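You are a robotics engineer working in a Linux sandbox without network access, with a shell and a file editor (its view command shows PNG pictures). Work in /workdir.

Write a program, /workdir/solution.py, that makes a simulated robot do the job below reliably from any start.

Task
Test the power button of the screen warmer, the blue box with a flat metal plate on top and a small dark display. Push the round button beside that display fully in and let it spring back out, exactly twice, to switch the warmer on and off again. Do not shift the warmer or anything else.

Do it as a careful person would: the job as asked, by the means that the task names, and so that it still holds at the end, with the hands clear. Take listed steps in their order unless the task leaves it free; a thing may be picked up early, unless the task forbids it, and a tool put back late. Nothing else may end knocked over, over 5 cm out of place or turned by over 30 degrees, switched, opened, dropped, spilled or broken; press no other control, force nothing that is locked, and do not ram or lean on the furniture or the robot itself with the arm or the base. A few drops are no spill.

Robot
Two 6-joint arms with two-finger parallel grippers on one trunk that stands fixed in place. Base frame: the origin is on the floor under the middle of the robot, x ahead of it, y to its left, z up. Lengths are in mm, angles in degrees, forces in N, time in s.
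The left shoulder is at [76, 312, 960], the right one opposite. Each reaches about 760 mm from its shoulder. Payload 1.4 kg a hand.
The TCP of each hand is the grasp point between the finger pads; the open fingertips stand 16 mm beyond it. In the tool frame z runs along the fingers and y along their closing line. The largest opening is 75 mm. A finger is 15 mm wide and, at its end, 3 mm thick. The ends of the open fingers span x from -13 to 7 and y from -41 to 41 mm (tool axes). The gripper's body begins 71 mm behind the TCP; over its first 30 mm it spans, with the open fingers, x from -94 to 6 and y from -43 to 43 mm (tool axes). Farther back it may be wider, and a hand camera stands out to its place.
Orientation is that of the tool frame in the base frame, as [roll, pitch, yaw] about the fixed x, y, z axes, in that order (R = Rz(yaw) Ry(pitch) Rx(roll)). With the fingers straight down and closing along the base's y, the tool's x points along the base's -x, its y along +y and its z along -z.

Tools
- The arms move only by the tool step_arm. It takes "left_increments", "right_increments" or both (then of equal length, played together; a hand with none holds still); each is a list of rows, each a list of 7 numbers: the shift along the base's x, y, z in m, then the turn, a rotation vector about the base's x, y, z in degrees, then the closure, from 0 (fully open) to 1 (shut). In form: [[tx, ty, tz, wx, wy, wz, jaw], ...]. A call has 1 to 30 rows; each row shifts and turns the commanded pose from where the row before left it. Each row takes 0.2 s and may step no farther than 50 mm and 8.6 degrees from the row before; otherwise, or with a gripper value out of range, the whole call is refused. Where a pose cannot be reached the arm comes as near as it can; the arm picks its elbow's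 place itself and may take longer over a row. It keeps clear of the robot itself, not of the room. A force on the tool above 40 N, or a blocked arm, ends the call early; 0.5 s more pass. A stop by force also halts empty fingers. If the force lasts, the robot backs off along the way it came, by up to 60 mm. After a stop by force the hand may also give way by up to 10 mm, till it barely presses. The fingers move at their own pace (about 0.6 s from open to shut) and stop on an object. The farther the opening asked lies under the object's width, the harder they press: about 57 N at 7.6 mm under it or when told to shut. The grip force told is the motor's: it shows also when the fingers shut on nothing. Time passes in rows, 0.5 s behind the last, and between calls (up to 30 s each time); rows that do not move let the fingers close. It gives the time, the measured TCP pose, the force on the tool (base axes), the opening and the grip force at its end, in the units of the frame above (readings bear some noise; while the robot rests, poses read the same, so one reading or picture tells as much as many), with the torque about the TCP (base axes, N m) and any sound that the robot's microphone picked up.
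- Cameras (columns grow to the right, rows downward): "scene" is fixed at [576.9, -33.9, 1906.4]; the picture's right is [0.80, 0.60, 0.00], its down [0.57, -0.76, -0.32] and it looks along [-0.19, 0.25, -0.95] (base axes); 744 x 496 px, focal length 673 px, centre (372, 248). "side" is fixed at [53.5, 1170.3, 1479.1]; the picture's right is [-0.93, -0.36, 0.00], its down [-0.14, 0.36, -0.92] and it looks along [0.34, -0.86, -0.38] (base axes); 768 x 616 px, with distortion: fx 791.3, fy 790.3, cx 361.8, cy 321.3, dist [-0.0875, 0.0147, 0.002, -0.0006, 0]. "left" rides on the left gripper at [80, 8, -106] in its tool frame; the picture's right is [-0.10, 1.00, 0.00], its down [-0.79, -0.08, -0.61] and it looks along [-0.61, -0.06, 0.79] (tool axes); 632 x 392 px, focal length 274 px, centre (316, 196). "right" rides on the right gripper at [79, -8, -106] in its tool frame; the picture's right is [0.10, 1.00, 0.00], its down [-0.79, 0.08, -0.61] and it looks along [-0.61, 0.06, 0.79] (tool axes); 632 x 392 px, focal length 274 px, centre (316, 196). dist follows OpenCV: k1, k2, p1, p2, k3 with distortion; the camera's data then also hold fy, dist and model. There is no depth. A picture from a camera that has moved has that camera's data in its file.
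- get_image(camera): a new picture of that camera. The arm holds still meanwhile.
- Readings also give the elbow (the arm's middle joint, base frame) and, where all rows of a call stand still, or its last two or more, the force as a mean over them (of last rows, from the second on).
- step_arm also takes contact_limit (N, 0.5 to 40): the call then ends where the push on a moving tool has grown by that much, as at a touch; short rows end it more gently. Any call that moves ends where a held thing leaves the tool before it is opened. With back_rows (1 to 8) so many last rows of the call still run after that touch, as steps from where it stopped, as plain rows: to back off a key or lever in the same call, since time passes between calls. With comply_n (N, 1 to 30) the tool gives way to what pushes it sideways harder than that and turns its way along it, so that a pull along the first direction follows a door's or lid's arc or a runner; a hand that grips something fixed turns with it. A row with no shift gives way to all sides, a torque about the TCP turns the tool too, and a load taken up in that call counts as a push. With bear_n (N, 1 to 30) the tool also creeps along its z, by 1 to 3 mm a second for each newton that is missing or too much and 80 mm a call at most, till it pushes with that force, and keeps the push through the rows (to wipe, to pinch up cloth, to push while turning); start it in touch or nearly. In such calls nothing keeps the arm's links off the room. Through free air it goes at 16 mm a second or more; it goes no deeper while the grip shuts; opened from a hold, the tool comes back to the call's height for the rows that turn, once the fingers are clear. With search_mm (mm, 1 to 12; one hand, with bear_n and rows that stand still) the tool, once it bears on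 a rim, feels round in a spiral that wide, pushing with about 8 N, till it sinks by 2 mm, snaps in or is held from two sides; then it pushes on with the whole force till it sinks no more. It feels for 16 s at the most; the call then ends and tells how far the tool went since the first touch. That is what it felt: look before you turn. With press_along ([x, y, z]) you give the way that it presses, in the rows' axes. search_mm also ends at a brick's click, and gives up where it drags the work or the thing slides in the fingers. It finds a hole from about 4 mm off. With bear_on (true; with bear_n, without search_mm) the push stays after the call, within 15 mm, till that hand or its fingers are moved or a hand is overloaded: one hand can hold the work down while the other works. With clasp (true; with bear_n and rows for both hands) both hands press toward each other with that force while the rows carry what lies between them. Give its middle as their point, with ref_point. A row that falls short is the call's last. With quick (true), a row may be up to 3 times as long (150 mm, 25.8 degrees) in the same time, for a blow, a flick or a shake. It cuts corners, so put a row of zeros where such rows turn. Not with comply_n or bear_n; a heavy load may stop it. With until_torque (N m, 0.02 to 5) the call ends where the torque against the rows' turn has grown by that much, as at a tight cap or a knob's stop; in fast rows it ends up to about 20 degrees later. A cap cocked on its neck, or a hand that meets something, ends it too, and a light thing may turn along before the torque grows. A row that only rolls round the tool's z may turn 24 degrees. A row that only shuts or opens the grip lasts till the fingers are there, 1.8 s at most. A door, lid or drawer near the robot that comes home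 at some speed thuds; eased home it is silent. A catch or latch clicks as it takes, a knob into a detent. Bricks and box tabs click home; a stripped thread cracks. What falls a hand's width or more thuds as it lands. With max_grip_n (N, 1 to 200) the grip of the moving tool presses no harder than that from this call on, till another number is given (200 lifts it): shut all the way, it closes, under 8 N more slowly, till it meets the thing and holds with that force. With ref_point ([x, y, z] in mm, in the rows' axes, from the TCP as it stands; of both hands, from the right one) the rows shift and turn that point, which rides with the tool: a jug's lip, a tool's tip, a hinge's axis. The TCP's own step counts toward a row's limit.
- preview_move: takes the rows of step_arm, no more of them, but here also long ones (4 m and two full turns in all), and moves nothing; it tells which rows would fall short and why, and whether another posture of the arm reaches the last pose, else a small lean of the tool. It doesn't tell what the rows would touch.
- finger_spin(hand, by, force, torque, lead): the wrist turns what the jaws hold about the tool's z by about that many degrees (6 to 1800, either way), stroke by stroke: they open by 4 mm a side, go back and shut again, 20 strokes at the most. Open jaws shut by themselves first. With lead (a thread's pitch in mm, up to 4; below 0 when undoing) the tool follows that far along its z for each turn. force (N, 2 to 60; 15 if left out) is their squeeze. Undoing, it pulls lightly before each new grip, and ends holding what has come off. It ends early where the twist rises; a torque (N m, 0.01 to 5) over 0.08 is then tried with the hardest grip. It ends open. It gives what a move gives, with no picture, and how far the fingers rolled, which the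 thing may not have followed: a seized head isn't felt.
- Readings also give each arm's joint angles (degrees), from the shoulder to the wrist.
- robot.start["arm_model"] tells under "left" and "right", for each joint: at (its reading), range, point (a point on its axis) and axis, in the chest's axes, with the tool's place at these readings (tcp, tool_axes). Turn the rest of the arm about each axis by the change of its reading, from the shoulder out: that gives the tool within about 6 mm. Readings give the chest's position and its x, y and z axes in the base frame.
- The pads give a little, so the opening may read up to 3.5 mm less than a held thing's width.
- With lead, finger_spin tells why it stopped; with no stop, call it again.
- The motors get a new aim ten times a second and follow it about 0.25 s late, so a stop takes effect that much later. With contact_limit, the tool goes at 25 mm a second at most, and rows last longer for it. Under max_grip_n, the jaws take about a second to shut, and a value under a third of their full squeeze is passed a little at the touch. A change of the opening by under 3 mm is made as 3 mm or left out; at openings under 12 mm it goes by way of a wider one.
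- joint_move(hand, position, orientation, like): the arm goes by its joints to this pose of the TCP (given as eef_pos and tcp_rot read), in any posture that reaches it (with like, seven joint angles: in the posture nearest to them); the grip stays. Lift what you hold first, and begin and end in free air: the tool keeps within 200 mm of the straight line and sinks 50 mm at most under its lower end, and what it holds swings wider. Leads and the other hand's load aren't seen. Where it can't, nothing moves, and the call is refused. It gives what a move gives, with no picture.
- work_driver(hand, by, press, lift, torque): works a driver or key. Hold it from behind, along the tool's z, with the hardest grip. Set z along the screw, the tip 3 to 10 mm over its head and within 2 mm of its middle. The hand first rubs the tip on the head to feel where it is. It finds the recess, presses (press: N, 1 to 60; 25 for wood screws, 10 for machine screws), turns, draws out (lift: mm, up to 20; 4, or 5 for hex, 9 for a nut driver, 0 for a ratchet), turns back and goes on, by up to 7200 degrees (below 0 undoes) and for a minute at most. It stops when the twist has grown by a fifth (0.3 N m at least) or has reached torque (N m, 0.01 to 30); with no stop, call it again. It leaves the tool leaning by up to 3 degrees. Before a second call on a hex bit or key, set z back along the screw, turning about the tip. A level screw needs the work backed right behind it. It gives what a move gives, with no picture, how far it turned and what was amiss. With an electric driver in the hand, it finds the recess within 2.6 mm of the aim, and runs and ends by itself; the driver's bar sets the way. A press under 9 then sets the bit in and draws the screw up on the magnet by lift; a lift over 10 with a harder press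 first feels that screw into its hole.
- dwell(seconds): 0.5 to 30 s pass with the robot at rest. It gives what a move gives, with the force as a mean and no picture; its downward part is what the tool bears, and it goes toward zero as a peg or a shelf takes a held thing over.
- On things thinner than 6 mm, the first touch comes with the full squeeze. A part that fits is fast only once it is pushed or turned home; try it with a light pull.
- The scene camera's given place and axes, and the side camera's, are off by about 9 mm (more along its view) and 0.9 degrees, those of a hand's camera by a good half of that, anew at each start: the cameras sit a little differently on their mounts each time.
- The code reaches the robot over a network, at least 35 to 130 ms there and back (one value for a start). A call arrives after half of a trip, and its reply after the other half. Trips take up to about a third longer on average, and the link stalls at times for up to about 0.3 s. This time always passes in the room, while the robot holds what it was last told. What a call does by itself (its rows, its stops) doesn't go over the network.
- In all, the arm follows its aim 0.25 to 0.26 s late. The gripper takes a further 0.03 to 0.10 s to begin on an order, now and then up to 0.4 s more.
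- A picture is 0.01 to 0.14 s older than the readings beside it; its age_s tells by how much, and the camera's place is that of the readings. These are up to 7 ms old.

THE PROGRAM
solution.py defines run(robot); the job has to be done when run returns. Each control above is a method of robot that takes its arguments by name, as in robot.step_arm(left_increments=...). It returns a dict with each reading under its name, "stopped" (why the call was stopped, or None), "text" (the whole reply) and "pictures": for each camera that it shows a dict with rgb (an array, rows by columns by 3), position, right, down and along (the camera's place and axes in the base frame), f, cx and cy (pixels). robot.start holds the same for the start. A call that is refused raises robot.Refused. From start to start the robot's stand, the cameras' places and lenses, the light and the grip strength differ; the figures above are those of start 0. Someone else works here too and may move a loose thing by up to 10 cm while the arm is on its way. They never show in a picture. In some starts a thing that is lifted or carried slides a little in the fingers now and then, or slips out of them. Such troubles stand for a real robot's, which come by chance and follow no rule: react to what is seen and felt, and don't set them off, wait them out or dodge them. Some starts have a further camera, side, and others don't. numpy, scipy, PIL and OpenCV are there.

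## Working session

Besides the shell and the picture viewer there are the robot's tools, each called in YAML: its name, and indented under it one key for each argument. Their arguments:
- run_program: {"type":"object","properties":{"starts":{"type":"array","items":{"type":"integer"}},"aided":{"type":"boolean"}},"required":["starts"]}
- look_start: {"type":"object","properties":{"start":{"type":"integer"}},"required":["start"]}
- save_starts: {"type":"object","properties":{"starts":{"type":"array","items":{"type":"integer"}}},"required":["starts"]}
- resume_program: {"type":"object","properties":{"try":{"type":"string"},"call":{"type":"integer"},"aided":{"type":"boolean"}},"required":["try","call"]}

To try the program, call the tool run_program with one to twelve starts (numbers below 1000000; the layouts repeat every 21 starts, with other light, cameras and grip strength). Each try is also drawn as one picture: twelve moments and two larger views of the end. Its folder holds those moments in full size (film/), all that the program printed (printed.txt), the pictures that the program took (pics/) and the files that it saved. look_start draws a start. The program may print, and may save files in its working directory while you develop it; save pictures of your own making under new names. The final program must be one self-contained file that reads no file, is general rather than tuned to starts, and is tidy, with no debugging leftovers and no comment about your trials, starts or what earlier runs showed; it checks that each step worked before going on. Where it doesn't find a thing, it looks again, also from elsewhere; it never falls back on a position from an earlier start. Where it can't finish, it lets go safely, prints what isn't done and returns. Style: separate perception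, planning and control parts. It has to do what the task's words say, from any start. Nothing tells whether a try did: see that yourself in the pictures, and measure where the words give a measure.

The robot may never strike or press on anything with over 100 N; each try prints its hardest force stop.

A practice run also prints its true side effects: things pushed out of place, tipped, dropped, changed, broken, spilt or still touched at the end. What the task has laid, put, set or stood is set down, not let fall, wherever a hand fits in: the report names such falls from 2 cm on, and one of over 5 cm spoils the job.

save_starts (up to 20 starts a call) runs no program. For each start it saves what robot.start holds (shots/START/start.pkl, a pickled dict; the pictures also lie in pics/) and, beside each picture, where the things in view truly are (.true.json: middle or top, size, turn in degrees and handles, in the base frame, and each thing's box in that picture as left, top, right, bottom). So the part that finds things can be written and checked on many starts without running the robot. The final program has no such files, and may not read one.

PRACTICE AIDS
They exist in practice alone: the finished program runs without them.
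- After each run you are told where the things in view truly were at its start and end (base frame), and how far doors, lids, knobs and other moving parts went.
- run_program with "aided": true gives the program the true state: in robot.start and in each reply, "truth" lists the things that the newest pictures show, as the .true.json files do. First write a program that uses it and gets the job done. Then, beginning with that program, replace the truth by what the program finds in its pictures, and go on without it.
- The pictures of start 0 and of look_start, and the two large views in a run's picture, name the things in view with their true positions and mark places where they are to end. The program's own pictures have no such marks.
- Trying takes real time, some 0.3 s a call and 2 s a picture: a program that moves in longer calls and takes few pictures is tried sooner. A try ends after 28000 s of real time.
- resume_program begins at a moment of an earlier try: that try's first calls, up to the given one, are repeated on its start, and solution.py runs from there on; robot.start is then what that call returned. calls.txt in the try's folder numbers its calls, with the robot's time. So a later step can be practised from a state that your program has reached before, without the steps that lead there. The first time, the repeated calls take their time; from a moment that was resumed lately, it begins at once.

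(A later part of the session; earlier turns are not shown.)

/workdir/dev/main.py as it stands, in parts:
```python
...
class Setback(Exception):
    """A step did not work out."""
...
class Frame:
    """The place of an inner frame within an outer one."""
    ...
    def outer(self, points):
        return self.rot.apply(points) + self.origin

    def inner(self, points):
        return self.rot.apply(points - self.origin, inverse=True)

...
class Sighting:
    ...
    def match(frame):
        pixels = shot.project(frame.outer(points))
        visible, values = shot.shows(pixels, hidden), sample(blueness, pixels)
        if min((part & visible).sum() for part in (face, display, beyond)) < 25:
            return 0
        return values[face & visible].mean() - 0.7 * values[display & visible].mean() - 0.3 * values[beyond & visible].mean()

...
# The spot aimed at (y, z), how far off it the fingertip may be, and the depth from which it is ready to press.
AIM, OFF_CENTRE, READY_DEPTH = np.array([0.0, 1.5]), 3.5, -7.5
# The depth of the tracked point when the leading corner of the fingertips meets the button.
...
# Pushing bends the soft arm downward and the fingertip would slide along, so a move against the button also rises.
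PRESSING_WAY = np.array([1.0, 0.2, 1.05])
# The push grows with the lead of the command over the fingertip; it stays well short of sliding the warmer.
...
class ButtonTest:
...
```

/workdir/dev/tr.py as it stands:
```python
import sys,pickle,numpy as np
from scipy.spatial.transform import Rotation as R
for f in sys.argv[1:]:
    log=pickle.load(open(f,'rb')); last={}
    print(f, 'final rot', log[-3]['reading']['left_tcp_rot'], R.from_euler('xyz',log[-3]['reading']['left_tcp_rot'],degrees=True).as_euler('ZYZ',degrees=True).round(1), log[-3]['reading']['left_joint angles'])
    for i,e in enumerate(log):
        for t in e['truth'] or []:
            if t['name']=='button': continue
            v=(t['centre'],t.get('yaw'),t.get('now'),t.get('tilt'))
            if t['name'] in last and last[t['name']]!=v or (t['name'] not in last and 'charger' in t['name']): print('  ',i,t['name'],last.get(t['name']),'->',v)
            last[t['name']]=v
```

```bash
cd /workdir && python dev/summ.py runs/011_start*; cat runs/011_start9/trace.txt; for f in runs/011_*/log.pkl; do python dev/tr.py $f | grep -v 'None ->'; done
```

```text
011_start1 [  7.8 -14.7 144.8] n 24 miss 0 q 57.0 zmin -0.5 | [1.0* 1.0] tr 0.96 x -2.0 lead 8.3 off 5.8 dW 0.5 rel -0.26 | [1.0* 1.0] tr 0.97 x -2.0 lead 8.3 off 6.5 dW 0.3 rel -0.19
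011_start14 [ -1.5 -13.1 133.8] n 22 miss 0 q 55.7 zmin 0.2 | [1.0* 1.0] tr 0.93 x -2.6 lead 9.0 off 5.4 dW 0.7 rel -0.02 | [1.0* 1.0] tr 0.97 x -2.5 lead 8.9 off 7.5 dW 0.6 rel -0.00
011_start21 [  1.8 -14.3 140. ] n 24 miss 0 q 63.1 zmin -0.9 | [1.0* 1.0] tr 1.02 x -2.7 lead 10.0 off 2.6 dW 0.0 rel -0.06 | [1.0* 1.0] tr 1.02 x -2.5 lead 9.7 off 2.8 dW 0.1 rel -0.07
011_start22 [  0.5 -17.4 132.4] n 24 miss 0 q 54.6 zmin -0.1 | [1.0* 1.0] tr 1.07 x -1.8 lead 8.4 off 5.3 dW 0.5 rel -0.03 | [0.9* 1.0] tr 1.07 x -1.9 lead 8.4 off 7.4 dW 0.4 rel 0.00
011_start5 [  2.5 -17.1 130.9] n 24 miss 0 q 60.9 zmin 0.0 | [1.0* 1.0] tr 1.03 x -2.4 lead 8.8 off 4.5 dW 0.3 rel -0.12 | [1.0* 1.0] tr 1.05 x -2.5 lead 9.0 off 6.1 dW 0.7 rel -0.09
011_start9 [ -5.2 -19.1 148.4] n 24 miss 0 q 62.9 zmin 0.2 | [1.0* 1.0] tr 0.97 x -2.5 lead 9.3 off 2.7 dW -0.1 rel 0.02 | [1.0* 1.0] tr 0.94 x -2.7 lead 9.5 off 3.8 dW 0.5 rel -0.00
finger [ -5.2 -19.1 148.4]
 2 find_warmer cmd [ 204.9 -219.3   54.8] tip [-230.7  156.8  169.1] trav -0.40 lit 0 W [665.9  74.7 888. ] F [0.2, 1.1, 1.1] now -0.0 [670.0, 82.0, 928.0] q 94.8 
 3 come_near   cmd [ 314.9 -294.3  -43.4] tip [-118.    87.7   74.3] trav -0.15 lit 0 W [676.1  80.5 893.7] F [-0.1, 0.7, 2.2] now -0.0 [670.0, 82.0, 928.0] q 105.3 
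 4 come_near   cmd [ 364.9 -339.5  -84.8] tip [-69.1  44.1  25.4] trav -0.04 lit 0 W [678.8  78.5 900.4] F [-4.4, 2.3, 0.2] now -0.0 [670.0, 82.0, 928.0] q 93.6 
 5 line_up     cmd [ 380.4 -355.   -87.5] tip [-50.4  28.   25.4] trav -0.12 lit 0 W [679.   79.3 902.9] F [-5.2, 3.8, -0.1] now -0.0 [670.0, 82.0, 928.0] q 87.3 
 6 line_up     cmd [ 395.7 -369.7  -98.9] tip [-34.8  13.3  13.2] trav -0.11 lit 0 W [679.6  78.9 905.1] F [-6.2, 3.5, -0.6] now -0.0 [670.0, 82.0, 928.0] q 81.4 
 7 line_up     cmd [ 406.3 -379.4 -105. ] tip [-24.2   3.3   7.7] trav -0.11 lit 0 W [680.2  78.5 906.6] F [-6.1, 3.0, -0.6] now -0.0 [670.0, 82.0, 928.0] q 76.6 
 8 line_up     cmd [ 413.5 -382.6 -109.2] tip [-17.   -0.3   3.6] trav -0.12 lit 0 W [680.6  78.1 907.2] F [-5.0, 4.0, -0.3] now -0.0 [670.0, 82.0, 928.0] q 73.7 
 9 line_up     cmd [ 418.2 -382.2 -111.7] tip [-13.   -2.3   1.1] trav -0.14 lit 0 W [681.   78.9 907.4] F [-6.1, 3.0, -0.6] now -0.0 [670.0, 82.0, 928.0] q 72.2 
10 line_up     cmd [ 421.6 -380.6 -111.7] tip [-10.9  -3.2   1.5] trav -0.16 lit 0 W [681.8  80.8 907.5] F [-6.2, 2.6, -0.6] now -0.0 [670.0, 82.0, 928.0] q 71.2 
11 line_up     cmd [ 424.3 -378.4 -111.7] tip [-8.3 -2.2  2.3] trav -0.11 lit 0 W [681.6  81.  907.7] F [-5.3, 2.1, -0.4] now -0.0 [670.0, 82.0, 928.0] q 70.3 
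12 line_up     cmd [ 426.1 -376.8 -112.2] tip [-6.8 -0.3  1.8] trav -0.06 lit 0 W [681.7  81.1 907.6] F [-7.3, 2.5, -0.4] now -0.0 [670.0, 82.0, 928.0] q 70.1 
13 push        cmd [ 437.1 -375.9 -105.5] tip [-2.5 -0.4  0.2] trav  0.89 lit 1 W [681.8  81.4 908.3] F [-6.4, 1.6, 0.7] now 1.0 [671.0, 82.0, 928.0] q 65.1 CLICK
14 push        cmd [ 439.7 -375.4 -102.3] tip [-2.5 -0.5  0.3] trav  0.91 lit 1 W [681.6  81.7 908.3] F [-9.9, 1.9, -0.6] now 1.0 [671.0, 82.0, 928.0] q 64.0 
15 release     cmd [ 381.4 -363.5  -66.5] tip [-46.3  17.4  35.4] trav  0.02 lit 1 W [677.9  81.  904.9] F [5.5, -2.5, 0.5] now -0.0 [670.0, 82.0, 928.0] q 81.2 
16 line_up     cmd [ 395.6 -371.8  -85.7] tip [-36.8  11.9  23.4] trav -0.06 lit 1 W [678.9  79.9 905.7] F [-4.5, 2.9, 0.2] now -0.0 [670.0, 82.0, 928.0] q 79.0 
17 line_up     cmd [ 406.6 -379.4  -98.4] tip [-26.6   4.7  10.7] trav -0.07 lit 1 W [679.4  78.9 906.9] F [-5.5, 3.2, 0.1] now -0.0 [670.0, 82.0, 928.0] q 75.7 
18 line_up     cmd [ 414.5 -384.1 -104.2] tip [-17.4  -0.4   6.9] trav -0.12 lit 1 W [680.3  78.8 907.5] F [-5.0, 3.8, 0.4] now -0.0 [670.0, 82.0, 928.0] q 72.4 
19 line_up     cmd [ 419.3 -383.5 -109. ] tip [-14.2  -2.1   0.6] trav -0.12 lit 1 W [680.7  79.  907.7] F [-5.0, 2.8, -0.5] now -0.0 [670.0, 82.0, 928.0] q 71.2 
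20 line_up     cmd [ 423.2 -382.1 -108.8] tip [-10.7  -3.8   3.5] trav -0.10 lit 1 W [681.5  81.  908. ] F [-6.9, 3.4, 0.4] now -0.0 [670.0, 82.0, 928.0] q 70.0 
21 line_up     cmd [ 425.7 -379.4 -110.1] tip [-8.2 -2.5  2. ] trav -0.04 lit 1 W [681.5  81.1 907.8] F [-6.8, 2.8, 0.3] now -0.0 [670.0, 82.0, 928.0] q 69.4 
22 line_up     cmd [ 427.5 -377.7 -110.4] tip [-5.9 -0.2  2.5] trav -0.07 lit 1 W [681.5  81.1 907.7] F [-6.2, 2.3, -0.7] now -0.0 [670.0, 82.0, 928.0] q 69.0 
23 push        cmd [ 437.5 -376.8 -104. ] tip [-2.6 -2.4  0.6] trav  0.90 lit 0 W [681.8  81.3 908.4] F [-9.7, 2.8, 0.7] now 1.0 [671.0, 82.0, 928.0] q 64.5 CLICK
24 push        cmd [ 440.2 -375.3 -101. ] tip [-2.7 -2.3  0.6] trav  0.87 lit 0 W [682.   81.4 908.7] F [-9.4, 2.6, -0.1] now 1.0 [671.0, 82.0, 928.0] q 62.9 
25 release     cmd [ 382.  -363.4  -65.1] tip [-45.2  18.5  35.1] trav -0.00 lit 0 W [677.6  81.3 905.2] F [5.7, -0.9, -0.1] now -0.0 [670.0, 82.0, 928.0] q 80.9 
runs/011_start1/log.pkl final rot [124.8, 10.3, 66.6] [-30.5 124.2  77.5] [31.8, 53.7, 0.0, 57.7, 12.8, 91.1, -76.8]
runs/011_start14/log.pkl final rot [128.3, 5.9, 75.1] [-19.5 128.1  82.5] [30.1, 52.9, 0.0, 56.9, 18.8, 98.3, -75.9]
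runs/011_start21/log.pkl final rot [132.7, 9.8, 75.4] [-23.5 131.9  76.8] [23.3, 49.6, 0.0, 64.4, 17.9, 89.8, -76.9]
runs/011_start22/log.pkl final rot [125.4, 10.9, 68.1] [-29.6 124.7  76.7] [31.9, 54.1, 0.0, 56.0, 14.6, 91.9, -75.4]
runs/011_start5/log.pkl final rot [127.5, 11.3, 74.6] [-24.  126.7  75.9] [28.7, 50.2, 0.0, 62.3, 14.3, 93.8, -73.0]
runs/011_start9/log.pkl final rot [131.2, 5.4, 74.4] [-20.3 131.   82.8] [24.8, 49.1, 0.0, 64.5, 17.6, 93.4, -79.9]
```

```bash
cd /workdir && python - <<'E'
import pickle
log=pickle.load(open('runs/011_start9/log.pkl','rb'))
for i in (12,13,14):
    print([t for t in log[i]['truth'] if t['name'] in('button','screen warmer')])
print(log[13]['reading']['text'])
E
grep -v come_near runs/011_start14/trace.txt | cut -c1-150; grep -v come_near runs/011_start22/trace.txt | cut -c1-150
```

```text
[{'name': 'button', 'centre': [670.0, 82.0, 928.0], 'handles': [[669.0, 82.0, 928.0]], 'moves': 'slides', 'axis': [1.0, 0.0, 0.0], 'now': -0.0, 'shut_open': [0.0, 2.0]}, {'name': 'screen warmer', 'centre': [740.0, 150.0, 932.0], 'size': [200.0, 140.0, 64.0], 'yaw': -90.0, 'tilt': 0, 'foot_top_z': [900.0, 964.0]}]
[{'name': 'button', 'centre': [671.0, 82.0, 928.0], 'handles': [[670.0, 82.0, 928.0]], 'moves': 'slides', 'axis': [1.0, 0.0, 0.0], 'now': 1.0, 'shut_open': [0.0, 2.0]}, {'name': 'screen warmer', 'centre': [740.0, 150.0, 932.0], 'size': [200.0, 140.0, 64.0], 'yaw': -90.0, 'tilt': 0, 'foot_top_z': [900.0, 964.0]}]
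[{'name': 'button', 'centre': [671.0, 82.0, 928.0], 'handles': [[670.0, 82.0, 928.0]], 'moves': 'slides', 'axis': [1.0, 0.0, 0.0], 'now': 1.0, 'shut_open': [0.0, 2.0]}, {'name': 'screen warmer', 'centre': [740.0, 150.0, 932.0], 'size': [200.0, 140.0, 64.0], 'yaw': -90.0, 'tilt': 0, 'foot_top_z': [900.0, 964.0]}]
time_s: 25.6
left_eef_pos: [664.9, 81.3, 927.5]
left_tcp_rot: [131.2, 5.3, 74.5]
left_force: [-6.4, 1.6, 0.7]
left_mean force: [-11.6, 4.17, -0.76]
left_moment: [0.04, -0.01, 0.05]
left_gripper_width: 0.0
left_grasp_force: 38.6
left_joint angles: [24.6, 48.9, 0.0, 65.1, 17.1, 93.4, -80.0]
left_elbow: [259.0, 209.2, 1134.1]
right_eef_pos: [397.0, -300.9, 884.5]
right_tcp_rot: [179.6, 0.0, 180.0]
right_force: [-0.4, 0.4, 0.0]
right_mean force: [0.11, 0.16, -0.06]
right_moment: [0.0, 0.01, -0.02]
right_gripper_width: 75.0
right_grasp_force: 0.1
right_joint angles: [-0.3, 26.8, 0.0, 93.3, 59.9, 89.6, -0.3]
right_elbow: [199.0, -301.0, 1195.9]
left joints allow a turn about the tool's z of: [30.0, -200.0]
chest position: [-0.0, -0.0, 960.0]
chest axes: [[1.0, 0.0, 0.0001], [0.0, 1.0, 0.0], [-0.0001, 0.0, 1.0]]
heard: click
finger [ -1.5 -13.1 133.8]
 2 find_warmer cmd [ 202.1 -221.    56.4] tip [-230.3  204.8  157.8] trav -0.66 lit 0 W [663.7  36.5 909.6] F [1.1, 0.0, 1.8] now -0.0 [670.0, 32.0, 9
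 5 line_up     cmd [ 378.3 -407.7  -75.8] tip [-48.4  27.1  27.8] trav -0.14 lit 0 W [669.3  35.7 926.1] F [-5.2, 2.8, -0.7] now -0.0 [670.0, 32.0, 92
 6 line_up     cmd [ 394.  -422.7  -88.6] tip [-30.6  11.8  15.4] trav -0.10 lit 0 W [669.   35.2 927.4] F [-4.7, 3.9, -0.9] now -0.0 [670.0, 32.0, 92
 7 line_up     cmd [ 403.6 -432.4  -96.7] tip [-23.4   2.6   7.2] trav -0.16 lit 0 W [668.8  34.6 928.3] F [-6.4, 4.3, -0.2] now -0.0 [670.0, 32.0, 92
 8 line_up     cmd [ 410.6 -434.9 -100.2] tip [-16.1  -1.9   3.8] trav -0.12 lit 0 W [669.   35.3 929. ] F [-6.0, 4.0, -0.1] now -0.0 [670.0, 32.0, 92
 9 line_up     cmd [ 415.1 -433.5 -102.6] tip [-12.2  -4.1   1.2] trav -0.19 lit 0 W [670.2  37.1 928.9] F [-5.6, 3.5, -0.4] now -0.0 [670.0, 32.0, 92
10 line_up     cmd [ 418.2 -430.6 -102.4] tip [-9.2 -1.3  2.1] trav -0.12 lit 0 W [670.1  37.3 928.6] F [-6.6, 4.1, -0.4] now -0.0 [670.0, 32.0, 928.0
11 line_up     cmd [ 420.3 -429.6 -102.8] tip [-6.9  0.3  1.9] trav -0.07 lit 0 W [670.1  37.2 928.3] F [-7.0, 3.4, -1.1] now -0.0 [670.0, 32.0, 928.0
12 push        cmd [ 431.  -428.6  -95.7] tip [-2.7 -1.5  1.6] trav  0.84 lit 1 W [670.7  37.8 929.1] F [-8.6, 3.8, -1.3] now 1.0 [671.0, 32.0, 928.0]
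13 push        cmd [ 433.6 -427.5  -93.1] tip [-2.6 -1.9  2.7] trav  0.86 lit 1 W [670.8  37.8 929.3] F [-9.8, 3.3, -1.6] now 1.0 [671.0, 32.0, 928.0]
14 release     cmd [ 373.9 -415.8  -59.6] tip [-50.5  16.2  31.6] trav -0.02 lit 1 W [668.6  36.7 928.1] F [5.2, -2.2, 0.6] now -0.0 [670.0, 32.0, 928
15 line_up     cmd [ 389.8 -422.1  -73.9] tip [-39.9  10.2  26.8] trav -0.07 lit 1 W [669.4  38.1 928.2] F [-5.1, 2.7, -0.9] now -0.0 [670.0, 32.0, 92
16 line_up     cmd [ 402.5 -427.5  -87.7] tip [-28.5   3.2  11. ] trav -0.10 lit 1 W [670.2  38.  928.6] F [-5.2, 3.5, 0.4] now -0.0 [670.0, 32.0, 928
17 line_up     cmd [ 411.4 -431.7  -92.9] tip [-17.9  -2.6  10. ] trav -0.14 lit 1 W [670.3  37.9 928.8] F [-6.8, 4.0, -0.7] now -0.0 [670.0, 32.0, 92
18 line_up     cmd [ 416.4 -429.5  -99.5] tip [-14.2   1.7   1.4] trav -0.12 lit 1 W [670.2  37.  928.8] F [-5.8, 3.1, -1.2] now -0.0 [670.0, 32.0, 92
19 line_up     cmd [ 420.3 -430.7 -100. ] tip [-7.6 -0.4  3.7] trav -0.04 lit 1 W [669.8  37.6 929. ] F [-5.4, 2.9, 0.1] now -0.0 [670.0, 32.0, 928.0]
20 line_up     cmd [ 421.8 -430.3 -101.5] tip [-5.4  0.1  0.6] trav -0.09 lit 1 W [670.1  37.2 928.9] F [-6.5, 3.1, -0.3] now -0.0 [670.0, 32.0, 928.0
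21 push        cmd [ 431.1 -429.3  -93.7] tip [-2.7 -3.   4.5] trav  0.85 lit 0 W [670.6  37.8 929.3] F [-8.5, 4.0, 0.0] now 1.0 [671.0, 32.0, 928.0] 
22 push        cmd [ 433.6 -427.3  -92.5] tip [-2.5 -2.4  0.2] trav  0.88 lit 0 W [670.7  37.9 929.7] F [-9.8, 3.3, -1.0] now 1.0 [671.0, 32.0, 928.0]
23 release     cmd [ 373.8 -415.6  -59.3] tip [-50.3  18.2  32.8] trav -0.00 lit 0 W [668.7  36.6 928.1] F [5.4, -2.1, 0.4] now -0.0 [670.0, 32.0, 928
finger [  0.5 -17.4 132.4]
 2 find_warmer cmd [ 203.4 -222.6   55.5] tip [-229.2  260.3  152.9] trav -0.29 lit 0 W [662.8 -25.3 934.3] F [-0.7, -0.3, 0.7] now -0.0 [670.0, -18.0
 5 line_up     cmd [ 373.4 -458.3  -71.3] tip [-49.4  23.7  30.7] trav -0.06 lit 0 W [670.3 -11.4 930. ] F [-3.7, 3.6, 0.1] now -0.0 [670.0, -18.0, 92
 6 line_up     cmd [ 389.1 -471.5  -85. ] tip [-32.3  10.4  17.8] trav  0.03 lit 0 W [670.2 -10.5 929.8] F [-4.6, 4.3, 0.1] now -0.0 [670.0, -18.0, 92
 7 line_up     cmd [ 399.  -480.5  -93.7] tip [-21.9   1.7   9.2] trav -0.01 lit 0 W [670.6  -9.9 929.9] F [-6.2, 5.2, 0.5] now -0.0 [670.0, -18.0, 92
 8 line_up     cmd [ 405.4 -482.4  -98.9] tip [-16.2  -2.2   4. ] trav -0.03 lit 0 W [671.   -9.  929.9] F [-6.1, 4.6, -0.9] now -0.0 [670.0, -18.0, 9
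 9 line_up     cmd [ 409.9 -481.  -101.6] tip [-13.3  -4.2   1.7] trav  0.01 lit 0 W [672.1  -6.9 929.9] F [-6.4, 4.0, -0.1] now -0.0 [670.0, -18.0, 9
10 line_up     cmd [ 413.4 -478.  -102.2] tip [-11.   -3.1   1.5] trav -0.04 lit 0 W [672.8  -6.6 930. ] F [-3.9, 1.6, 0.5] now -0.0 [670.0, -18.0, 92
11 line_up     cmd [ 416.1 -475.9 -102.4] tip [-9.3 -0.7 -0.1] trav -0.03 lit 0 W [672.4  -6.4 930.2] F [-6.5, 3.9, 0.5] now -0.0 [670.0, -18.0, 928.0
12 line_up     cmd [ 418.3 -475.4 -101.3] tip [-7.1 -0.3  0.5] trav  0.06 lit 0 W [672.1  -6.1 930.4] F [-7.1, 4.0, -0.1] now -0.0 [670.0, -18.0, 928.
13 push        cmd [ 429.4 -473.5  -93.8] tip [-1.9 -3.1  0.6] trav  1.11 lit 1 W [672.5  -5.1 930.7] F [-9.5, 3.6, -1.1] now 1.0 [671.0, -18.0, 928.0
14 push        cmd [ 432.  -471.3  -90.8] tip [-1.8 -3.1  1.9] trav  1.13 lit 1 W [672.6  -5.1 931. ] F [-8.6, 2.9, -0.7] now 1.0 [671.0, -18.0, 928.0
15 release     cmd [ 372.6 -456.6  -58. ] tip [-47.   25.   28.6] trav -0.03 lit 1 W [670.4 -11.3 931.4] F [9.7, -5.0, 0.3] now -0.0 [670.0, -18.0, 92
16 line_up     cmd [ 387.6 -471.6  -70.8] tip [-33.8  11.1  30.3] trav  0.04 lit 1 W [669.9 -10.7 930. ] F [-5.7, 4.8, -1.4] now -0.0 [670.0, -18.0, 9
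17 line_up     cmd [ 397.9 -480.9  -87.9] tip [-25.    3.3  11.4] trav  0.04 lit 1 W [670.5 -10.3 929.9] F [-4.6, 3.7, -0.1] now -0.0 [670.0, -18.0, 9
18 line_up     cmd [ 405.4 -484.7  -93.9] tip [-15.9  -3.    7.4] trav  0.05 lit 1 W [670.5  -9.7 930.1] F [-4.8, 2.3, -0.8] now -0.0 [670.0, -18.0, 9
19 line_up     cmd [ 409.7 -482.8  -98.9] tip [-14.7  -3.8  -0. ] trav -0.00 lit 1 W [671.9  -7.4 930. ] F [-6.0, 3.8, 0.9] now -0.0 [670.0, -18.0, 92
20 line_up     cmd [ 413.7 -480.2  -98.6] tip [-11.3  -5.1   2.9] trav  0.04 lit 1 W [672.5  -6.4 930. ] F [-6.8, 3.2, -0.5] now -0.0 [670.0, -18.0, 9
21 line_up     cmd [ 416.5 -476.6  -99.8] tip [-8.4 -1.   1.8] trav  0.05 lit 1 W [671.9  -6.  930.5] F [-8.2, 4.9, 0.0] now -0.0 [670.0, -18.0, 928.0
22 line_up     cmd [ 418.3 -476.  -100.1] tip [-6.2 -1.1  1.4] trav  0.06 lit 1 W [672.2  -6.2 930.3] F [-6.0, 3.9, -0.6] now -0.0 [670.0, -18.0, 928.
23 push        cmd [ 428.5 -473.7  -93. ] tip [-1.9 -2.2  4.7] trav  0.98 lit 0 W [672.4  -5.5 930.9] F [-8.5, 3.5, -1.6] now 0.9 [671.0, -18.0, 928.0
24 push        cmd [ 431.  -472.1  -92.1] tip [-1.9 -3.2  1.9] trav  1.13 lit 0 W [672.6  -5.1 930.7] F [-10.1, 4.2, 0.3] now 1.0 [671.0, -18.0, 928.0
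25 release     cmd [ 371.7 -457.4  -59.2] tip [-48.2  22.3  28.4] trav  0.00 lit 0 W [670.  -10.9 931. ] F [6.1, -3.3, -0.3] now -0.0 [670.0, -18.0, 9
```

```bash
cd /workdir && python - <<'E'
import pickle,glob,collections
C=collections.Counter()
for f in glob.glob('runs/*/log.pkl'):
    try: log=pickle.load(open(f,'rb'))
    except Exception as e: continue
    for e in log:
        T=e.get('truth') or []
        b=[t for t in T if t['name']=='button']; w=[t for t in T if t['name']=='screen warmer']
        if b: C[(b[0]['now'],b[0]['centre'][0],b[0]['handles'][0][0], w[0]['centre'][0] if w else None)]+=1
for k in sorted(C,key=lambda k:(k[0],k[1],k[2],k[3] or 0)): print(k,C[k])
E
```

```text
(-0.0, 670.0, 669.0, None) 78
(-0.0, 670.0, 669.0, 740.0) 599
(-0.0, 671.0, 669.0, 740.0) 16
(-0.0, 674.0, 673.0, 742.0) 14
(0.1, 670.0, 669.0, 740.0) 5
(0.1, 671.0, 669.0, 740.0) 3
(0.2, 671.0, 669.0, 740.0) 8
(0.3, 671.0, 669.0, 740.0) 5
(0.4, 671.0, 669.0, 740.0) 7
(0.5, 671.0, 669.0, 740.0) 5
(0.6, 671.0, 669.0, 740.0) 10
(0.7, 671.0, 669.0, 740.0) 1
(0.7, 671.0, 670.0, 740.0) 2
(0.8, 671.0, 670.0, 740.0) 6
(0.9, 671.0, 670.0, 740.0) 8
(1.0, 671.0, 670.0, 740.0) 115
(1.0, 672.0, 670.0, 740.0) 3
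(1.0, 675.0, 674.0, 742.0) 1
(1.1, 672.0, 670.0, 740.0) 5
(1.1, 673.0, 671.0, 741.0) 2
(1.1, 674.0, 673.0, 742.0) 1
(1.1, 675.0, 674.0, 742.0) 2
```

```bash
cd /workdir && cat > dev/st.py <<'E'
import sys,re,os,numpy as np
np.set_printoptions(suppress=True,precision=1,linewidth=200,floatmode='fixed')
A=[]
for d in sys.argv[1:]:
    rows=[]
    for l in open(d+'/trace.txt').read().split('\n')[1:]:
        m=re.match(r'\s*(\d+) (\w+)\s+cmd \[(.*?)\] tip \[(.*?)\] trav\s+(\S+) lit (\d) W \[(.*?)\] F \[(.*?)\] now (\S+) .* q (\S+) ?(\w*)',l)
        if m: rows.append(dict(tag=m[2],cmd=np.array(m[3].split(),float),tip=np.array(m[4].split(),float),tr=float(m[5]),now=m[9],ck=m[11]))
    for k,r in enumerate(rows):
        if r['tag']=='push' and rows[k-1]['tag']=='line_up':
            P=[]; j=k
            while j<len(rows) and rows[j]['tag']=='push': P.append(rows[j]); j+=1
            print(os.path.basename(d).ljust(14),'last step cmd',rows[k-1]['cmd']-rows[k-2]['cmd'],'start',rows[k-1]['tip'],'->',*[f"{p['tip'][1:]} {p['tr']-rows[k-1]['tr']:.2f}{'*' if p['ck'] else ''}" for p in P])
            A.append(np.r_[rows[k-1]['tip'][1:],P[0]['tip'][1:],P[-1]['tip'][1:]])
A=np.array(A); print('mean',A.mean(0),'sd',A.std(0),'min',A.min(0),'max',A.max(0))
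E
python dev/st.py runs/011_start*
```

```text
011_start1     last step cmd [ 1.6  0.6 -0.3] start [-6.4 -0.7  2.0] -> [-5.2 -0.5] 0.99* [-5.0  0.6] 0.96
011_start1     last step cmd [ 1.5  0.2 -0.2] start [-5.9 -0.6  0.0] -> [-4.2  2.6] 0.97* [-2.5  2.7] 0.97
011_start14    last step cmd [ 2.1  1.0 -0.4] start [-6.9  0.3  1.9] -> [-1.5  1.6] 0.91* [-1.9  2.7] 0.93
011_start14    last step cmd [ 1.5  0.4 -1.5] start [-5.4  0.1  0.6] -> [-3.0  4.5] 0.94* [-2.4  0.2] 0.97
011_start21    last step cmd [ 2.0  2.8 -1.1] start [-7.0 -1.5  0.8] -> [-2.1 -0.9] 1.00* [-2.0 -0.7] 1.02
011_start21    last step cmd [ 1.6  0.5 -0.3] start [-6.1 -0.4  1.9] -> [-2.0 -0.5] 0.99* [-2.1 -0.6] 1.02
011_start22    last step cmd [2.2 0.5 1.1] start [-7.1 -0.3  0.5] -> [-3.1  0.6] 1.05* [-3.1  1.9] 1.07
011_start22    last step cmd [ 1.8  0.6 -0.3] start [-6.2 -1.1  1.4] -> [-2.2  4.7] 0.92* [-3.2  1.9] 1.07
011_start5     last step cmd [ 1.6  0.1 -0.6] start [-6.2  0.1  1.1] -> [-1.2  1.9] 1.08* [-2.1  0.7] 1.03
011_start5     last step cmd [1.7 0.7 0.7] start [-6.0 -0.8  2.1] -> [-2.3  3.3] 1.03* [-2.6  1.4] 1.05
011_start9     last step cmd [ 1.8  1.6 -0.5] start [-6.8 -0.3  1.8] -> [-0.4  0.2] 0.95* [-0.5  0.3] 0.97
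011_start9     last step cmd [ 1.8  1.7 -0.3] start [-5.9 -0.2  2.5] -> [-2.4  0.6] 0.97* [-2.3  0.6] 0.94
mean [-0.4  1.4 -2.5  1.5 -2.5  1.0] sd [0.5 0.7 1.2 1.8 1.0 1.1] min [-1.5  0.0 -5.2 -0.9 -5.0 -0.7] max [ 0.3  2.5 -0.4  4.7 -0.5  2.7]
```

```bash
cd /workdir && sed -i 's/AIM, OFF_CENTRE, READY_DEPTH = np.array(\[0.0, 1.5\]), 3.5, -7.5/AIM, OFF_CENTRE, READY_DEPTH = np.array([0.5, 1.0]), 3.0, -7.5/; s/PRESSING_WAY = np.array(\[1.0, 0.2, 1.05\])/PRESSING_WAY = np.array([1.0, 0.35, 0.9])/' dev/main.py && grep -n "^AIM\|^PRESSING_WAY" dev/main.py && cat > dev/fault.py <<'E'


# ---- dev: faults injected into the program's own beliefs
_find, _release = ButtonTest.find_warmer, ButtonTest.release
_count = dict(find=0, release=0)
def _faulty_find(self, first):
    _count['find'] += 1
    k = _count['find']
    _find(self, first)
    print('lookout', first, 'panel', self.seen.panel.origin.round(), 'lit', self.seen.lit)
    if k == 2:
        raise Setback('injected after lookout')
    if k in (1, 3):
        d = np.array([-40., 70, 0]) if k == 1 else np.array([-30., -70, 0])
        tip = self.seen.panel.outer(self.seen.tip)
        self.seen.panel = Frame(self.seen.panel.rot, self.seen.panel.origin + d)
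        self.seen.tip = self.seen.panel.inner(tip)
def _faulty_release(self):
    _count['release'] += 1
    if _count['release'] == 1:
        raise Setback('injected while pressed')
    _release(self)
ButtonTest.find_warmer, ButtonTest.release = _faulty_find, _faulty_release
E
cat dev/main.py dev/fault.py dev/wrap.py > solution.py && python -c "import solution"
```

```text
337:AIM, OFF_CENTRE, READY_DEPTH = np.array([0.5, 1.0]), 3.0, -7.5
342:PRESSING_WAY = np.array([1.0, 0.35, 0.9])
```

run_program:
  starts: [6,8,7]
  aided: true

```text
start 6: the program ran to its end; ended at 77 s after 77 calls; force stops 0; side effects: none; picture: runs/012_start6/film.png
truly, at the start (base frame, mm): button middle [670.0, 82.0, 928.0], slid to -0.0 (shut 0.0, open 2.0); red lead plug middle [352.0, 419.0, 904.0], turned -125.0 degrees; pot lid middle [425.0, 405.0, 961.0], turned -90.0 degrees; phone battery middle [415.0, 488.0, 902.0], turned -102.0 degrees; yellow pot middle [425.0, 405.0, 931.0], turned -90.0 degrees; times key middle [409.0, -71.0, 915.0], slid to -0.0 (shut 0.0, open 2.0); minus key middle [385.0, -71.0, 915.0], slid to -0.0 (shut 0.0, open 2.0); divide key middle [433.0, -71.0, 915.0], slid to -0.0 (shut 0.0, open 2.0); plus key middle [361.0, -71.0, 915.0], slid to -0.0 (shut 0.0, open 2.0); 6 key middle [409.0, -47.0, 915.0], slid to -0.0 (shut 0.0, open 2.0); 3 key middle [385.0, -47.0, 915.0], slid to -0.0 (shut 0.0, open 2.0); 9 key middle [433.0, -47.0, 915.0], slid to -0.0 (shut 0.0, open 2.0); equals key middle [361.0, -47.0, 915.0], slid to -0.0 (shut 0.0, open 2.0); calculator middle [415.0, -35.0, 907.0], turned -90.0 degrees; tweezer arm middle [413.0, 626.0, 904.0], turned to -0.0 degrees (shut 0.0, open 4.0); curved tweezers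 middle [419.0, 630.0, 905.0], turned 88.0 degrees
truly, at the end (base frame, mm): button middle [670.0, 82.0, 928.0], slid to -0.0 (shut 0.0, open 2.0); charger pins middle [570.0, 140.0, 922.0], slid to -0.0 (shut 0.0, open 3.0); battery charger middle [530.0, 130.0, 913.0], turned -90.0 degrees; cracked screen middle [400.0, 200.0, 902.0], turned -10.0 degrees; battery charger cord middle [582.0, -8.0, 906.0]; times key middle [409.0, -71.0, 915.0], slid to -0.0 (shut 0.0, open 2.0); minus key middle [385.0, -71.0, 915.0], slid to -0.0 (shut 0.0, open 2.0); 7 key middle [433.0, 1.0, 915.0], slid to -0.0 (shut 0.0, open 2.0); divide key middle [433.0, -71.0, 915.0], slid to -0.0 (shut 0.0, open 2.0); plus key middle [361.0, -71.0, 915.0], slid to -0.0 (shut 0.0, open 2.0); screen warmer middle [740.0, 150.0, 932.0], turned -90.0 degrees; 4 key middle [409.0, 1.0, 915.0], slid to -0.0 (shut 0.0, open 2.0); needle file middle [632.0, 321.0, 904.0], turned -90.0 degrees; 8 key middle [433.0, -23.0, 915.0], slid to -0.0 (shut 0.0, open 2.0); spare battery middle [420.0, 300.0, 902.0], turned -82.0 degrees; solder pick middle [633.0, 331.0, 904.0], turned -90.0 degrees
truly, parts that move: button slides from 0 (shut) to 2 (open) mm: -0 at the start, -0 to 1 on the way, -0 at the end; times key slides from 0 (shut) to 2 (open) mm: -0 at the start, -0 to -0 on the way, -0 at the end; minus key slides from 0 (shut) to 2 (open) mm: -0 at the start, -0 to -0 on the way, -0 at the end; divide key slides from 0 (shut) to 2 (open) mm: -0 at the start, -0 to -0 on the way, -0 at the end; plus key slides from 0 (shut) to 2 (open) mm: -0 at the start, -0 to -0 on the way, -0 at the end; 6 key slides from 0 (shut) to 2 (open) mm: -0 at the start, -0 to -0 on the way, -0 at the end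; 3 key slides from 0 (shut) to 2 (open) mm: -0 at the start, -0 to -0 on the way, -0 at the end; 9 key slides from 0 (shut) to 2 (open) mm: -0 at the start, -0 to -0 on the way, -0 at the end
lookout 0 panel [679.  83. 927.] lit False
Setback: injected while pressed.
lookout 1 panel [679.  89. 927.] lit True
Setback: injected after lookout.
lookout 2 panel [682.  92. 929.] lit True
Done: the warmer was switched on and off again.

start 8: the program ran to its end; ended at 87 s after 85 calls; force stops 0; side effects: none; picture: runs/012_start8/film.png
truly, at the start (base frame, mm): button middle [670.0, 32.0, 928.0], slid to -0.0 (shut 0.0, open 2.0); minus key middle [385.0, -121.0, 915.0], slid to -0.0 (shut 0.0, open 2.0); times key middle [409.0, -121.0, 915.0], slid to -0.0 (shut 0.0, open 2.0); plus key middle [361.0, -121.0, 915.0], slid to -0.0 (shut 0.0, open 2.0); divide key middle [433.0, -121.0, 915.0], slid to -0.0 (shut 0.0, open 2.0); red lead plug middle [352.0, 369.0, 904.0], turned -125.0 degrees; 3 key middle [385.0, -97.0, 915.0], slid to -0.0 (shut 0.0, open 2.0); 6 key middle [409.0, -97.0, 915.0], slid to -0.0 (shut 0.0, open 2.0); equals key middle [361.0, -97.0, 915.0], slid to -0.0 (shut 0.0, open 2.0); 9 key middle [433.0, -97.0, 915.0], slid to -0.0 (shut 0.0, open 2.0); calculator middle [415.0, -85.0, 907.0], turned -90.0 degrees; phone battery middle [415.0, 438.0, 902.0], turned -102.0 degrees; 2 key middle [385.0, -73.0, 915.0], slid to -0.0 (shut 0.0, open 2.0); 5 key middle [409.0, -73.0, 915.0], slid to -0.0 (shut 0.0, open 2.0); pot lid middle [425.0, 355.0, 961.0], turned -90.0 degrees; 0 key middle [361.0, -73.0, 915.0], slid to -0.0 (shut 0.0, open 2.0)
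truly, at the end (base frame, mm): button middle [670.0, 32.0, 928.0], slid to -0.0 (shut 0.0, open 2.0); charger pins middle [570.0, 90.0, 922.0], slid to -0.0 (shut 0.0, open 3.0); battery charger middle [530.0, 80.0, 913.0], turned -90.0 degrees; minus key middle [385.0, -121.0, 915.0], slid to -0.0 (shut 0.0, open 2.0); times key middle [409.0, -121.0, 915.0], slid to -0.0 (shut 0.0, open 2.0); plus key middle [361.0, -121.0, 915.0], slid to -0.0 (shut 0.0, open 2.0); divide key middle [433.0, -121.0, 915.0], slid to -0.0 (shut 0.0, open 2.0); 3 key middle [385.0, -97.0, 915.0], slid to -0.0 (shut 0.0, open 2.0); 6 key middle [409.0, -97.0, 915.0], slid to -0.0 (shut 0.0, open 2.0); equals key middle [361.0, -97.0, 915.0], slid to -0.0 (shut 0.0, open 2.0); 9 key middle [433.0, -97.0, 915.0], slid to -0.0 (shut 0.0, open 2.0); calculator middle [415.0, -85.0, 907.0], turned -90.0 degrees; cracked screen middle [400.0, 150.0, 902.0], turned -10.0 degrees; battery charger cord middle [582.0, -58.0, 906.0]; 2 key middle [385.0, -73.0, 915.0], slid to -0.0 (shut 0.0, open 2.0); 5 key middle [409.0, -73.0, 915.0], slid to -0.0 (shut 0.0, open 2.0)
truly, parts that move: button slides from 0 (shut) to 2 (open) mm: -0 at the start, -0 to 1 on the way, -0 at the end; minus key slides from 0 (shut) to 2 (open) mm: -0 at the start, -0 to -0 on the way, -0 at the end; times key slides from 0 (shut) to 2 (open) mm: -0 at the start, -0 to -0 on the way, -0 at the end; plus key slides from 0 (shut) to 2 (open) mm: -0 at the start, -0 to -0 on the way, -0 at the end; divide key slides from 0 (shut) to 2 (open) mm: -0 at the start, -0 to -0 on the way, -0 at the end; 3 key slides from 0 (shut) to 2 (open) mm: -0 at the start, -0 to -0 on the way, -0 at the end; 6 key slides from 0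 (shut) to 2 (open) mm: -0 at the start, -0 to -0 on the way, -0 at the end; equals key slides from 0 (shut) to 2 (open) mm: -0 at the start, -0 to -0 on the way, -0 at the end
lookout 0 panel [683.  39. 917.] lit False
Setback: injected while pressed.
lookout 1 panel [677.  51. 922.] lit True
Setback: injected after lookout.
lookout 2 panel [688.  47. 922.] lit True
Setback: the warmer's panel was lost from view.
lookout 3 panel [671.  47. 917.] lit True
Done: the warmer was switched on and off again.

start 7: the program ran to its end; ended at 86 s after 93 calls; force stops 0; side effects: none; picture: runs/012_start7/film.png
truly, at the start (base frame, mm): button middle [670.0, -18.0, 928.0], slid to -0.0 (shut 0.0, open 2.0); tweezer arm middle [413.0, 526.0, 904.0], turned to -0.0 degrees (shut 0.0, open 4.0); red lead plug middle [352.0, 319.0, 904.0], turned -125.0 degrees; curved tweezers middle [419.0, 530.0, 905.0], turned 88.0 degrees; phone battery middle [415.0, 388.0, 902.0], turned -102.0 degrees; minus key middle [385.0, -171.0, 915.0], slid to -0.0 (shut 0.0, open 2.0); plus key middle [361.0, -171.0, 915.0], slid to -0.0 (shut 0.0, open 2.0); times key middle [409.0, -171.0, 915.0], slid to -0.0 (shut 0.0, open 2.0); divide key middle [433.0, -171.0, 915.0], slid to -0.0 (shut 0.0, open 2.0); phone screen middle [353.0, 639.0, 902.0], turned -150.0 degrees; pot lid middle [425.0, 305.0, 961.0], turned -90.0 degrees; 3 key middle [385.0, -147.0, 915.0], slid to -0.0 (shut 0.0, open 2.0); equals key middle [361.0, -147.0, 915.0], slid to -0.0 (shut 0.0, open 2.0); 6 key middle [409.0, -147.0, 915.0], slid to -0.0 (shut 0.0, open 2.0); yellow pot middle [425.0, 305.0, 931.0], turned -90.0 degrees; 9 key middle [433.0, -147.0, 915.0], slid to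 -0.0 (shut 0.0, open 2.0)
truly, at the end (base frame, mm): button middle [670.0, -18.0, 928.0], slid to -0.0 (shut 0.0, open 2.0); charger pins middle [570.0, 40.0, 922.0], slid to -0.0 (shut 0.0, open 3.0); battery charger middle [530.0, 30.0, 913.0], turned -90.0 degrees; cracked screen middle [400.0, 100.0, 902.0], turned -10.0 degrees; battery charger cord middle [582.0, -108.0, 906.0]; 7 key middle [433.0, -99.0, 915.0], slid to -0.0 (shut 0.0, open 2.0); minus key middle [385.0, -171.0, 915.0], slid to -0.0 (shut 0.0, open 2.0); plus key middle [361.0, -171.0, 915.0], slid to -0.0 (shut 0.0, open 2.0); times key middle [409.0, -171.0, 915.0], slid to -0.0 (shut 0.0, open 2.0); 4 key middle [409.0, -99.0, 915.0], slid to -0.0 (shut 0.0, open 2.0); screen warmer middle [740.0, 50.0, 932.0], turned -90.0 degrees; divide key middle [433.0, -171.0, 915.0], slid to -0.0 (shut 0.0, open 2.0); 8 key middle [433.0, -123.0, 915.0], slid to -0.0 (shut 0.0, open 2.0); needle file middle [632.0, 221.0, 904.0], turned -90.0 degrees; 1 key middle [385.0, -99.0, 915.0], slid to -0.0 (shut 0.0, open 2.0); spare battery middle [420.0, 200.0, 902.0], turned -82.0 degrees
truly, parts that move: button slides from 0 (shut) to 2 (open) mm: -0 at the start, -0 to 1 on the way, -0 at the end; tweezer arm turns from 0 (shut) to 4 (open) degrees: -0 at the start, -0 to -0 on the way, -0 at the end; minus key slides from 0 (shut) to 2 (open) mm: -0 at the start, -0 to -0 on the way, -0 at the end; plus key slides from 0 (shut) to 2 (open) mm: -0 at the start, -0 to -0 on the way, -0 at the end; times key slides from 0 (shut) to 2 (open) mm: -0 at the start, -0 to -0 on the way, -0 at the end; divide key slides from 0 (shut) to 2 (open) mm: -0 at the start, -0 to -0 on the way, -0 at the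 end; 3 key slides from 0 (shut) to 2 (open) mm: -0 at the start, -0 to -0 on the way, -0 at the end; equals key slides from 0 (shut) to 2 (open) mm: -0 at the start, -0 to -0 on the way, -0 at the end
lookout 0 panel [679. -24. 917.] lit False
Setback: injected while pressed.
lookout 1 panel [677. -22. 922.] lit True
Setback: injected after lookout.
lookout 2 panel [672. -18. 908.] lit True
Setback: the warmer's panel was lost from view.
lookout 3 panel [682. -23. 930.] lit True
Done: the warmer was switched on and off again.
```

```bash
cd /workdir && python dev/st.py runs/012_start*; for s in 8 7; do grep -v "line_up\|push" runs/012_start$s/trace.txt | cut -c1-130; done; for f in runs/012_*/log.pkl; do python dev/tr.py $f | grep -v 'None ->'; done; python - <<'E'
import re
L=open('/workdir/runs/012_start8/trace.txt').read().split('\n')
print([l[:3] for l in L if 'NOT SEEN' in l])
E
```

```text
012_start6     last step cmd [ 1.6 -0.1 -0.5] start [-5.2 -0.1  0.9] -> [ 1.2 -0.1] 1.03* [1.6 0.3] 1.05
012_start6     last step cmd [ 2.3  1.9 -0.5] start [-7.4 -0.1  1.4] -> [ 0.8 -0.6] 1.07* [ 0.6 -1.4] 1.07
012_start7     last step cmd [1.5 0.5 0.4] start [-6.5 -0.4  1.4] -> [-1.3  3.4] 0.94* [-1.6  0.8] 1.00
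012_start7     last step cmd [ 1.6  0.2 -0.1] start [-5.9 -0.9  1.3] -> [-2.0  1.6] 1.04* [-2.0  1.9] 1.01
012_start8     last step cmd [ 1.9  1.0 -0.5] start [-6.6  0.6  1.6] -> [0.9 1.1] 0.84* [1.8 0.4] 1.04 [0.9 0.3] 0.97
012_start8     last step cmd [2.2 0.4 0.6] start [-6.7  0.5  0.9] -> [1.6 0.5] 1.13* [0.5 0.1] 1.08
mean [-0.1  1.2  0.2  1.0  0.0  0.3] sd [0.5 0.3 1.3 1.3 1.3 1.0] min [-0.9  0.9 -2.0 -0.6 -2.0 -1.4] max [0.6 1.6 1.6 3.4 1.6 1.9]
finger [  1.7 -19.7 138.8]
 2 find_warmer cmd [ 203.7 -222.8   55.5] tip [-234.6  204.6  162.2] trav -0.66 lit 0 W [682.8  38.7 917.4] F [-1.6, 1.1, -0.3] no
 3 come_near   cmd [ 281.  -270.8  -33.4] tip [-147.1  162.3   76.3] trav -0.37 lit 0 W [682.4  36.4 924.7] F [0.5, -0.2, 0.9] now
 4 come_near   cmd [ 320.2 -341.4  -26.9] tip [-106.2   89.5   78.3] trav -0.23 lit 0 W [677.8  36.7 924.9] F [-4.2, 3.2, -1.5] no
 5 come_near   cmd [ 362.5 -389.6  -65.3] tip [-62.4  43.4  34.6] trav -0.08 lit 0 W [675.2  36.8 926.3] F [-4.2, 3.3, -0.1] now -
18 find_warmer cmd [ 181.1 -297.5   90.3] tip [-247.2  132.2  182.3] trav -0.77 lit 1 W [676.9  51.4 922.3] F [1.6, -0.8, -0.6] no
21 find_warmer cmd [ 183.7 -159.8   89.4] tip [-250.8  268.1  191.7] trav -0.46 lit 1 W [688.2  46.5 921.6] F [-1.8, 0.5, -3.3] no
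22 come_near   cmd [ 291.  -404.6  -27.4] NOT SEEN F [-2.6, 2.9, -0.6] now -0.0 [670.0, 32.0, 928.0] q 98.5 
23 come_near   cmd [ 291.  -404.6  -27.4] NOT SEEN F [-2.6, 2.9, -0.6] now -0.0 [670.0, 32.0, 928.0] q 98.5 
26 find_warmer cmd [ 203.5 -357.6   81.3] tip [-227.9   67.2  178.6] trav -0.44 lit 1 W [670.9  47.2 916.8] F [-2.3, 0.2, -2.6] no
27 come_near   cmd [ 307.6 -335.1  -28.8] tip [-118.9   89.5   79.1] trav -0.19 lit 1 W [678.1  40.9 925.7] F [-0.4, 0.9, 2.4] now
28 come_near   cmd [ 363.  -381.6  -68.1] tip [-63.1  51.9  32. ] trav -0.16 lit 1 W [675.6  36.2 926.4] F [-5.1, 2.8, -0.1] now -
38 release     cmd [ 371.  -409.7  -61.7] tip [-49.9  17.4  29. ] trav -0.06 lit 0 W [673.4  36.9 927.2] F [5.3, -2.5, 0.6] now -0
finger [ -1.1 -18.6 143.9]
 2 find_warmer cmd [ 201.9 -220.5   55.9] tip [-232.6  256.5  159. ] trav -0.56 lit 0 W [678.6 -24.5 917.4] F [0.4, 0.6, 1.6] now 
 3 come_near   cmd [ 274.  -323.8  -28.5] tip [-154.8  162.9   74.2] trav -0.51 lit 0 W [679.2 -28.4 926.1] F [0.4, 0.3, 2.0] now 
 4 come_near   cmd [ 316.3 -396.2  -23. ] tip [-107.1   91.2   73.4] trav -0.24 lit 0 W [678.5 -26.3 929.8] F [-4.0, 3.5, -1.5] no
 5 come_near   cmd [ 357.9 -446.   -58. ] tip [-66.   39.   36.6] trav -0.14 lit 0 W [677.3 -25.2 932.5] F [-2.1, 2.6, 0.5] now -0
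18 find_warmer cmd [ 178.5 -297.7   89.2] tip [-255.   178.   180.5] trav -1.10 lit 1 W [677.1 -21.5 922.2] F [0.0, -0.5, -1.9] no
21 find_warmer cmd [ 182.6 -159.5   90.6] tip [-254.7  317.6  185.7] trav -0.45 lit 1 W [672.2 -18.  908.3] F [0.7, -0.2, 0.5] now
22 come_near   cmd [ 282.7 -453.8  -27. ] NOT SEEN F [-2.6, 3.6, -0.4] now -0.0 [670.0, -18.0, 928.0] q 100.7 
23 come_near   cmd [ 282.7 -453.8  -27. ] NOT SEEN F [-2.6, 3.6, -0.4] now -0.0 [670.0, -18.0, 928.0] q 100.7 
26 find_warmer cmd [ 203.3 -360.5   87. ] tip [-231.7  115.3  180.7] trav -0.48 lit 1 W [682.2 -22.9 929.8] F [0.1, 0.1, 0.6] now 
27 come_near   cmd [ 319.6 -390.9  -15.2] tip [-105.8   92.1   83.9] trav -0.22 lit 1 W [679.8 -22.3 930.3] F [-0.2, 0.3, 1.4] now
28 come_near   cmd [ 361.1 -441.1  -60.4] tip [-67.7  46.4  32. ] trav -0.17 lit 1 W [676.9 -24.8 932. ] F [-8.3, 4.7, -1.5] now -
39 release     cmd [ 371.1 -462.6  -54.4] tip [-49.7  21.6  26.8] trav -0.12 lit 0 W [677.2 -24.1 933.6] F [4.9, -3.1, 0.8] now -0
runs/012_start6/log.pkl final rot [127.1, 10.2, 76.1] [-21.5 126.4  77.3] [24.4, 43.9, 0.0, 73.8, 8.7, 92.3, -75.6]
runs/012_start7/log.pkl final rot [125.4, 6.5, 66.9] [-27.7 125.1  82. ] [32.8, 55.7, 0.0, 52.4, 17.2, 94.2, -79.1]
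runs/012_start8/log.pkl final rot [127.1, 10.4, 78.5] [-19.3 126.4  77. ] [29.7, 50.6, 0.0, 62.5, 13.7, 98.4, -70.8]
['22 ', '23 ']
```

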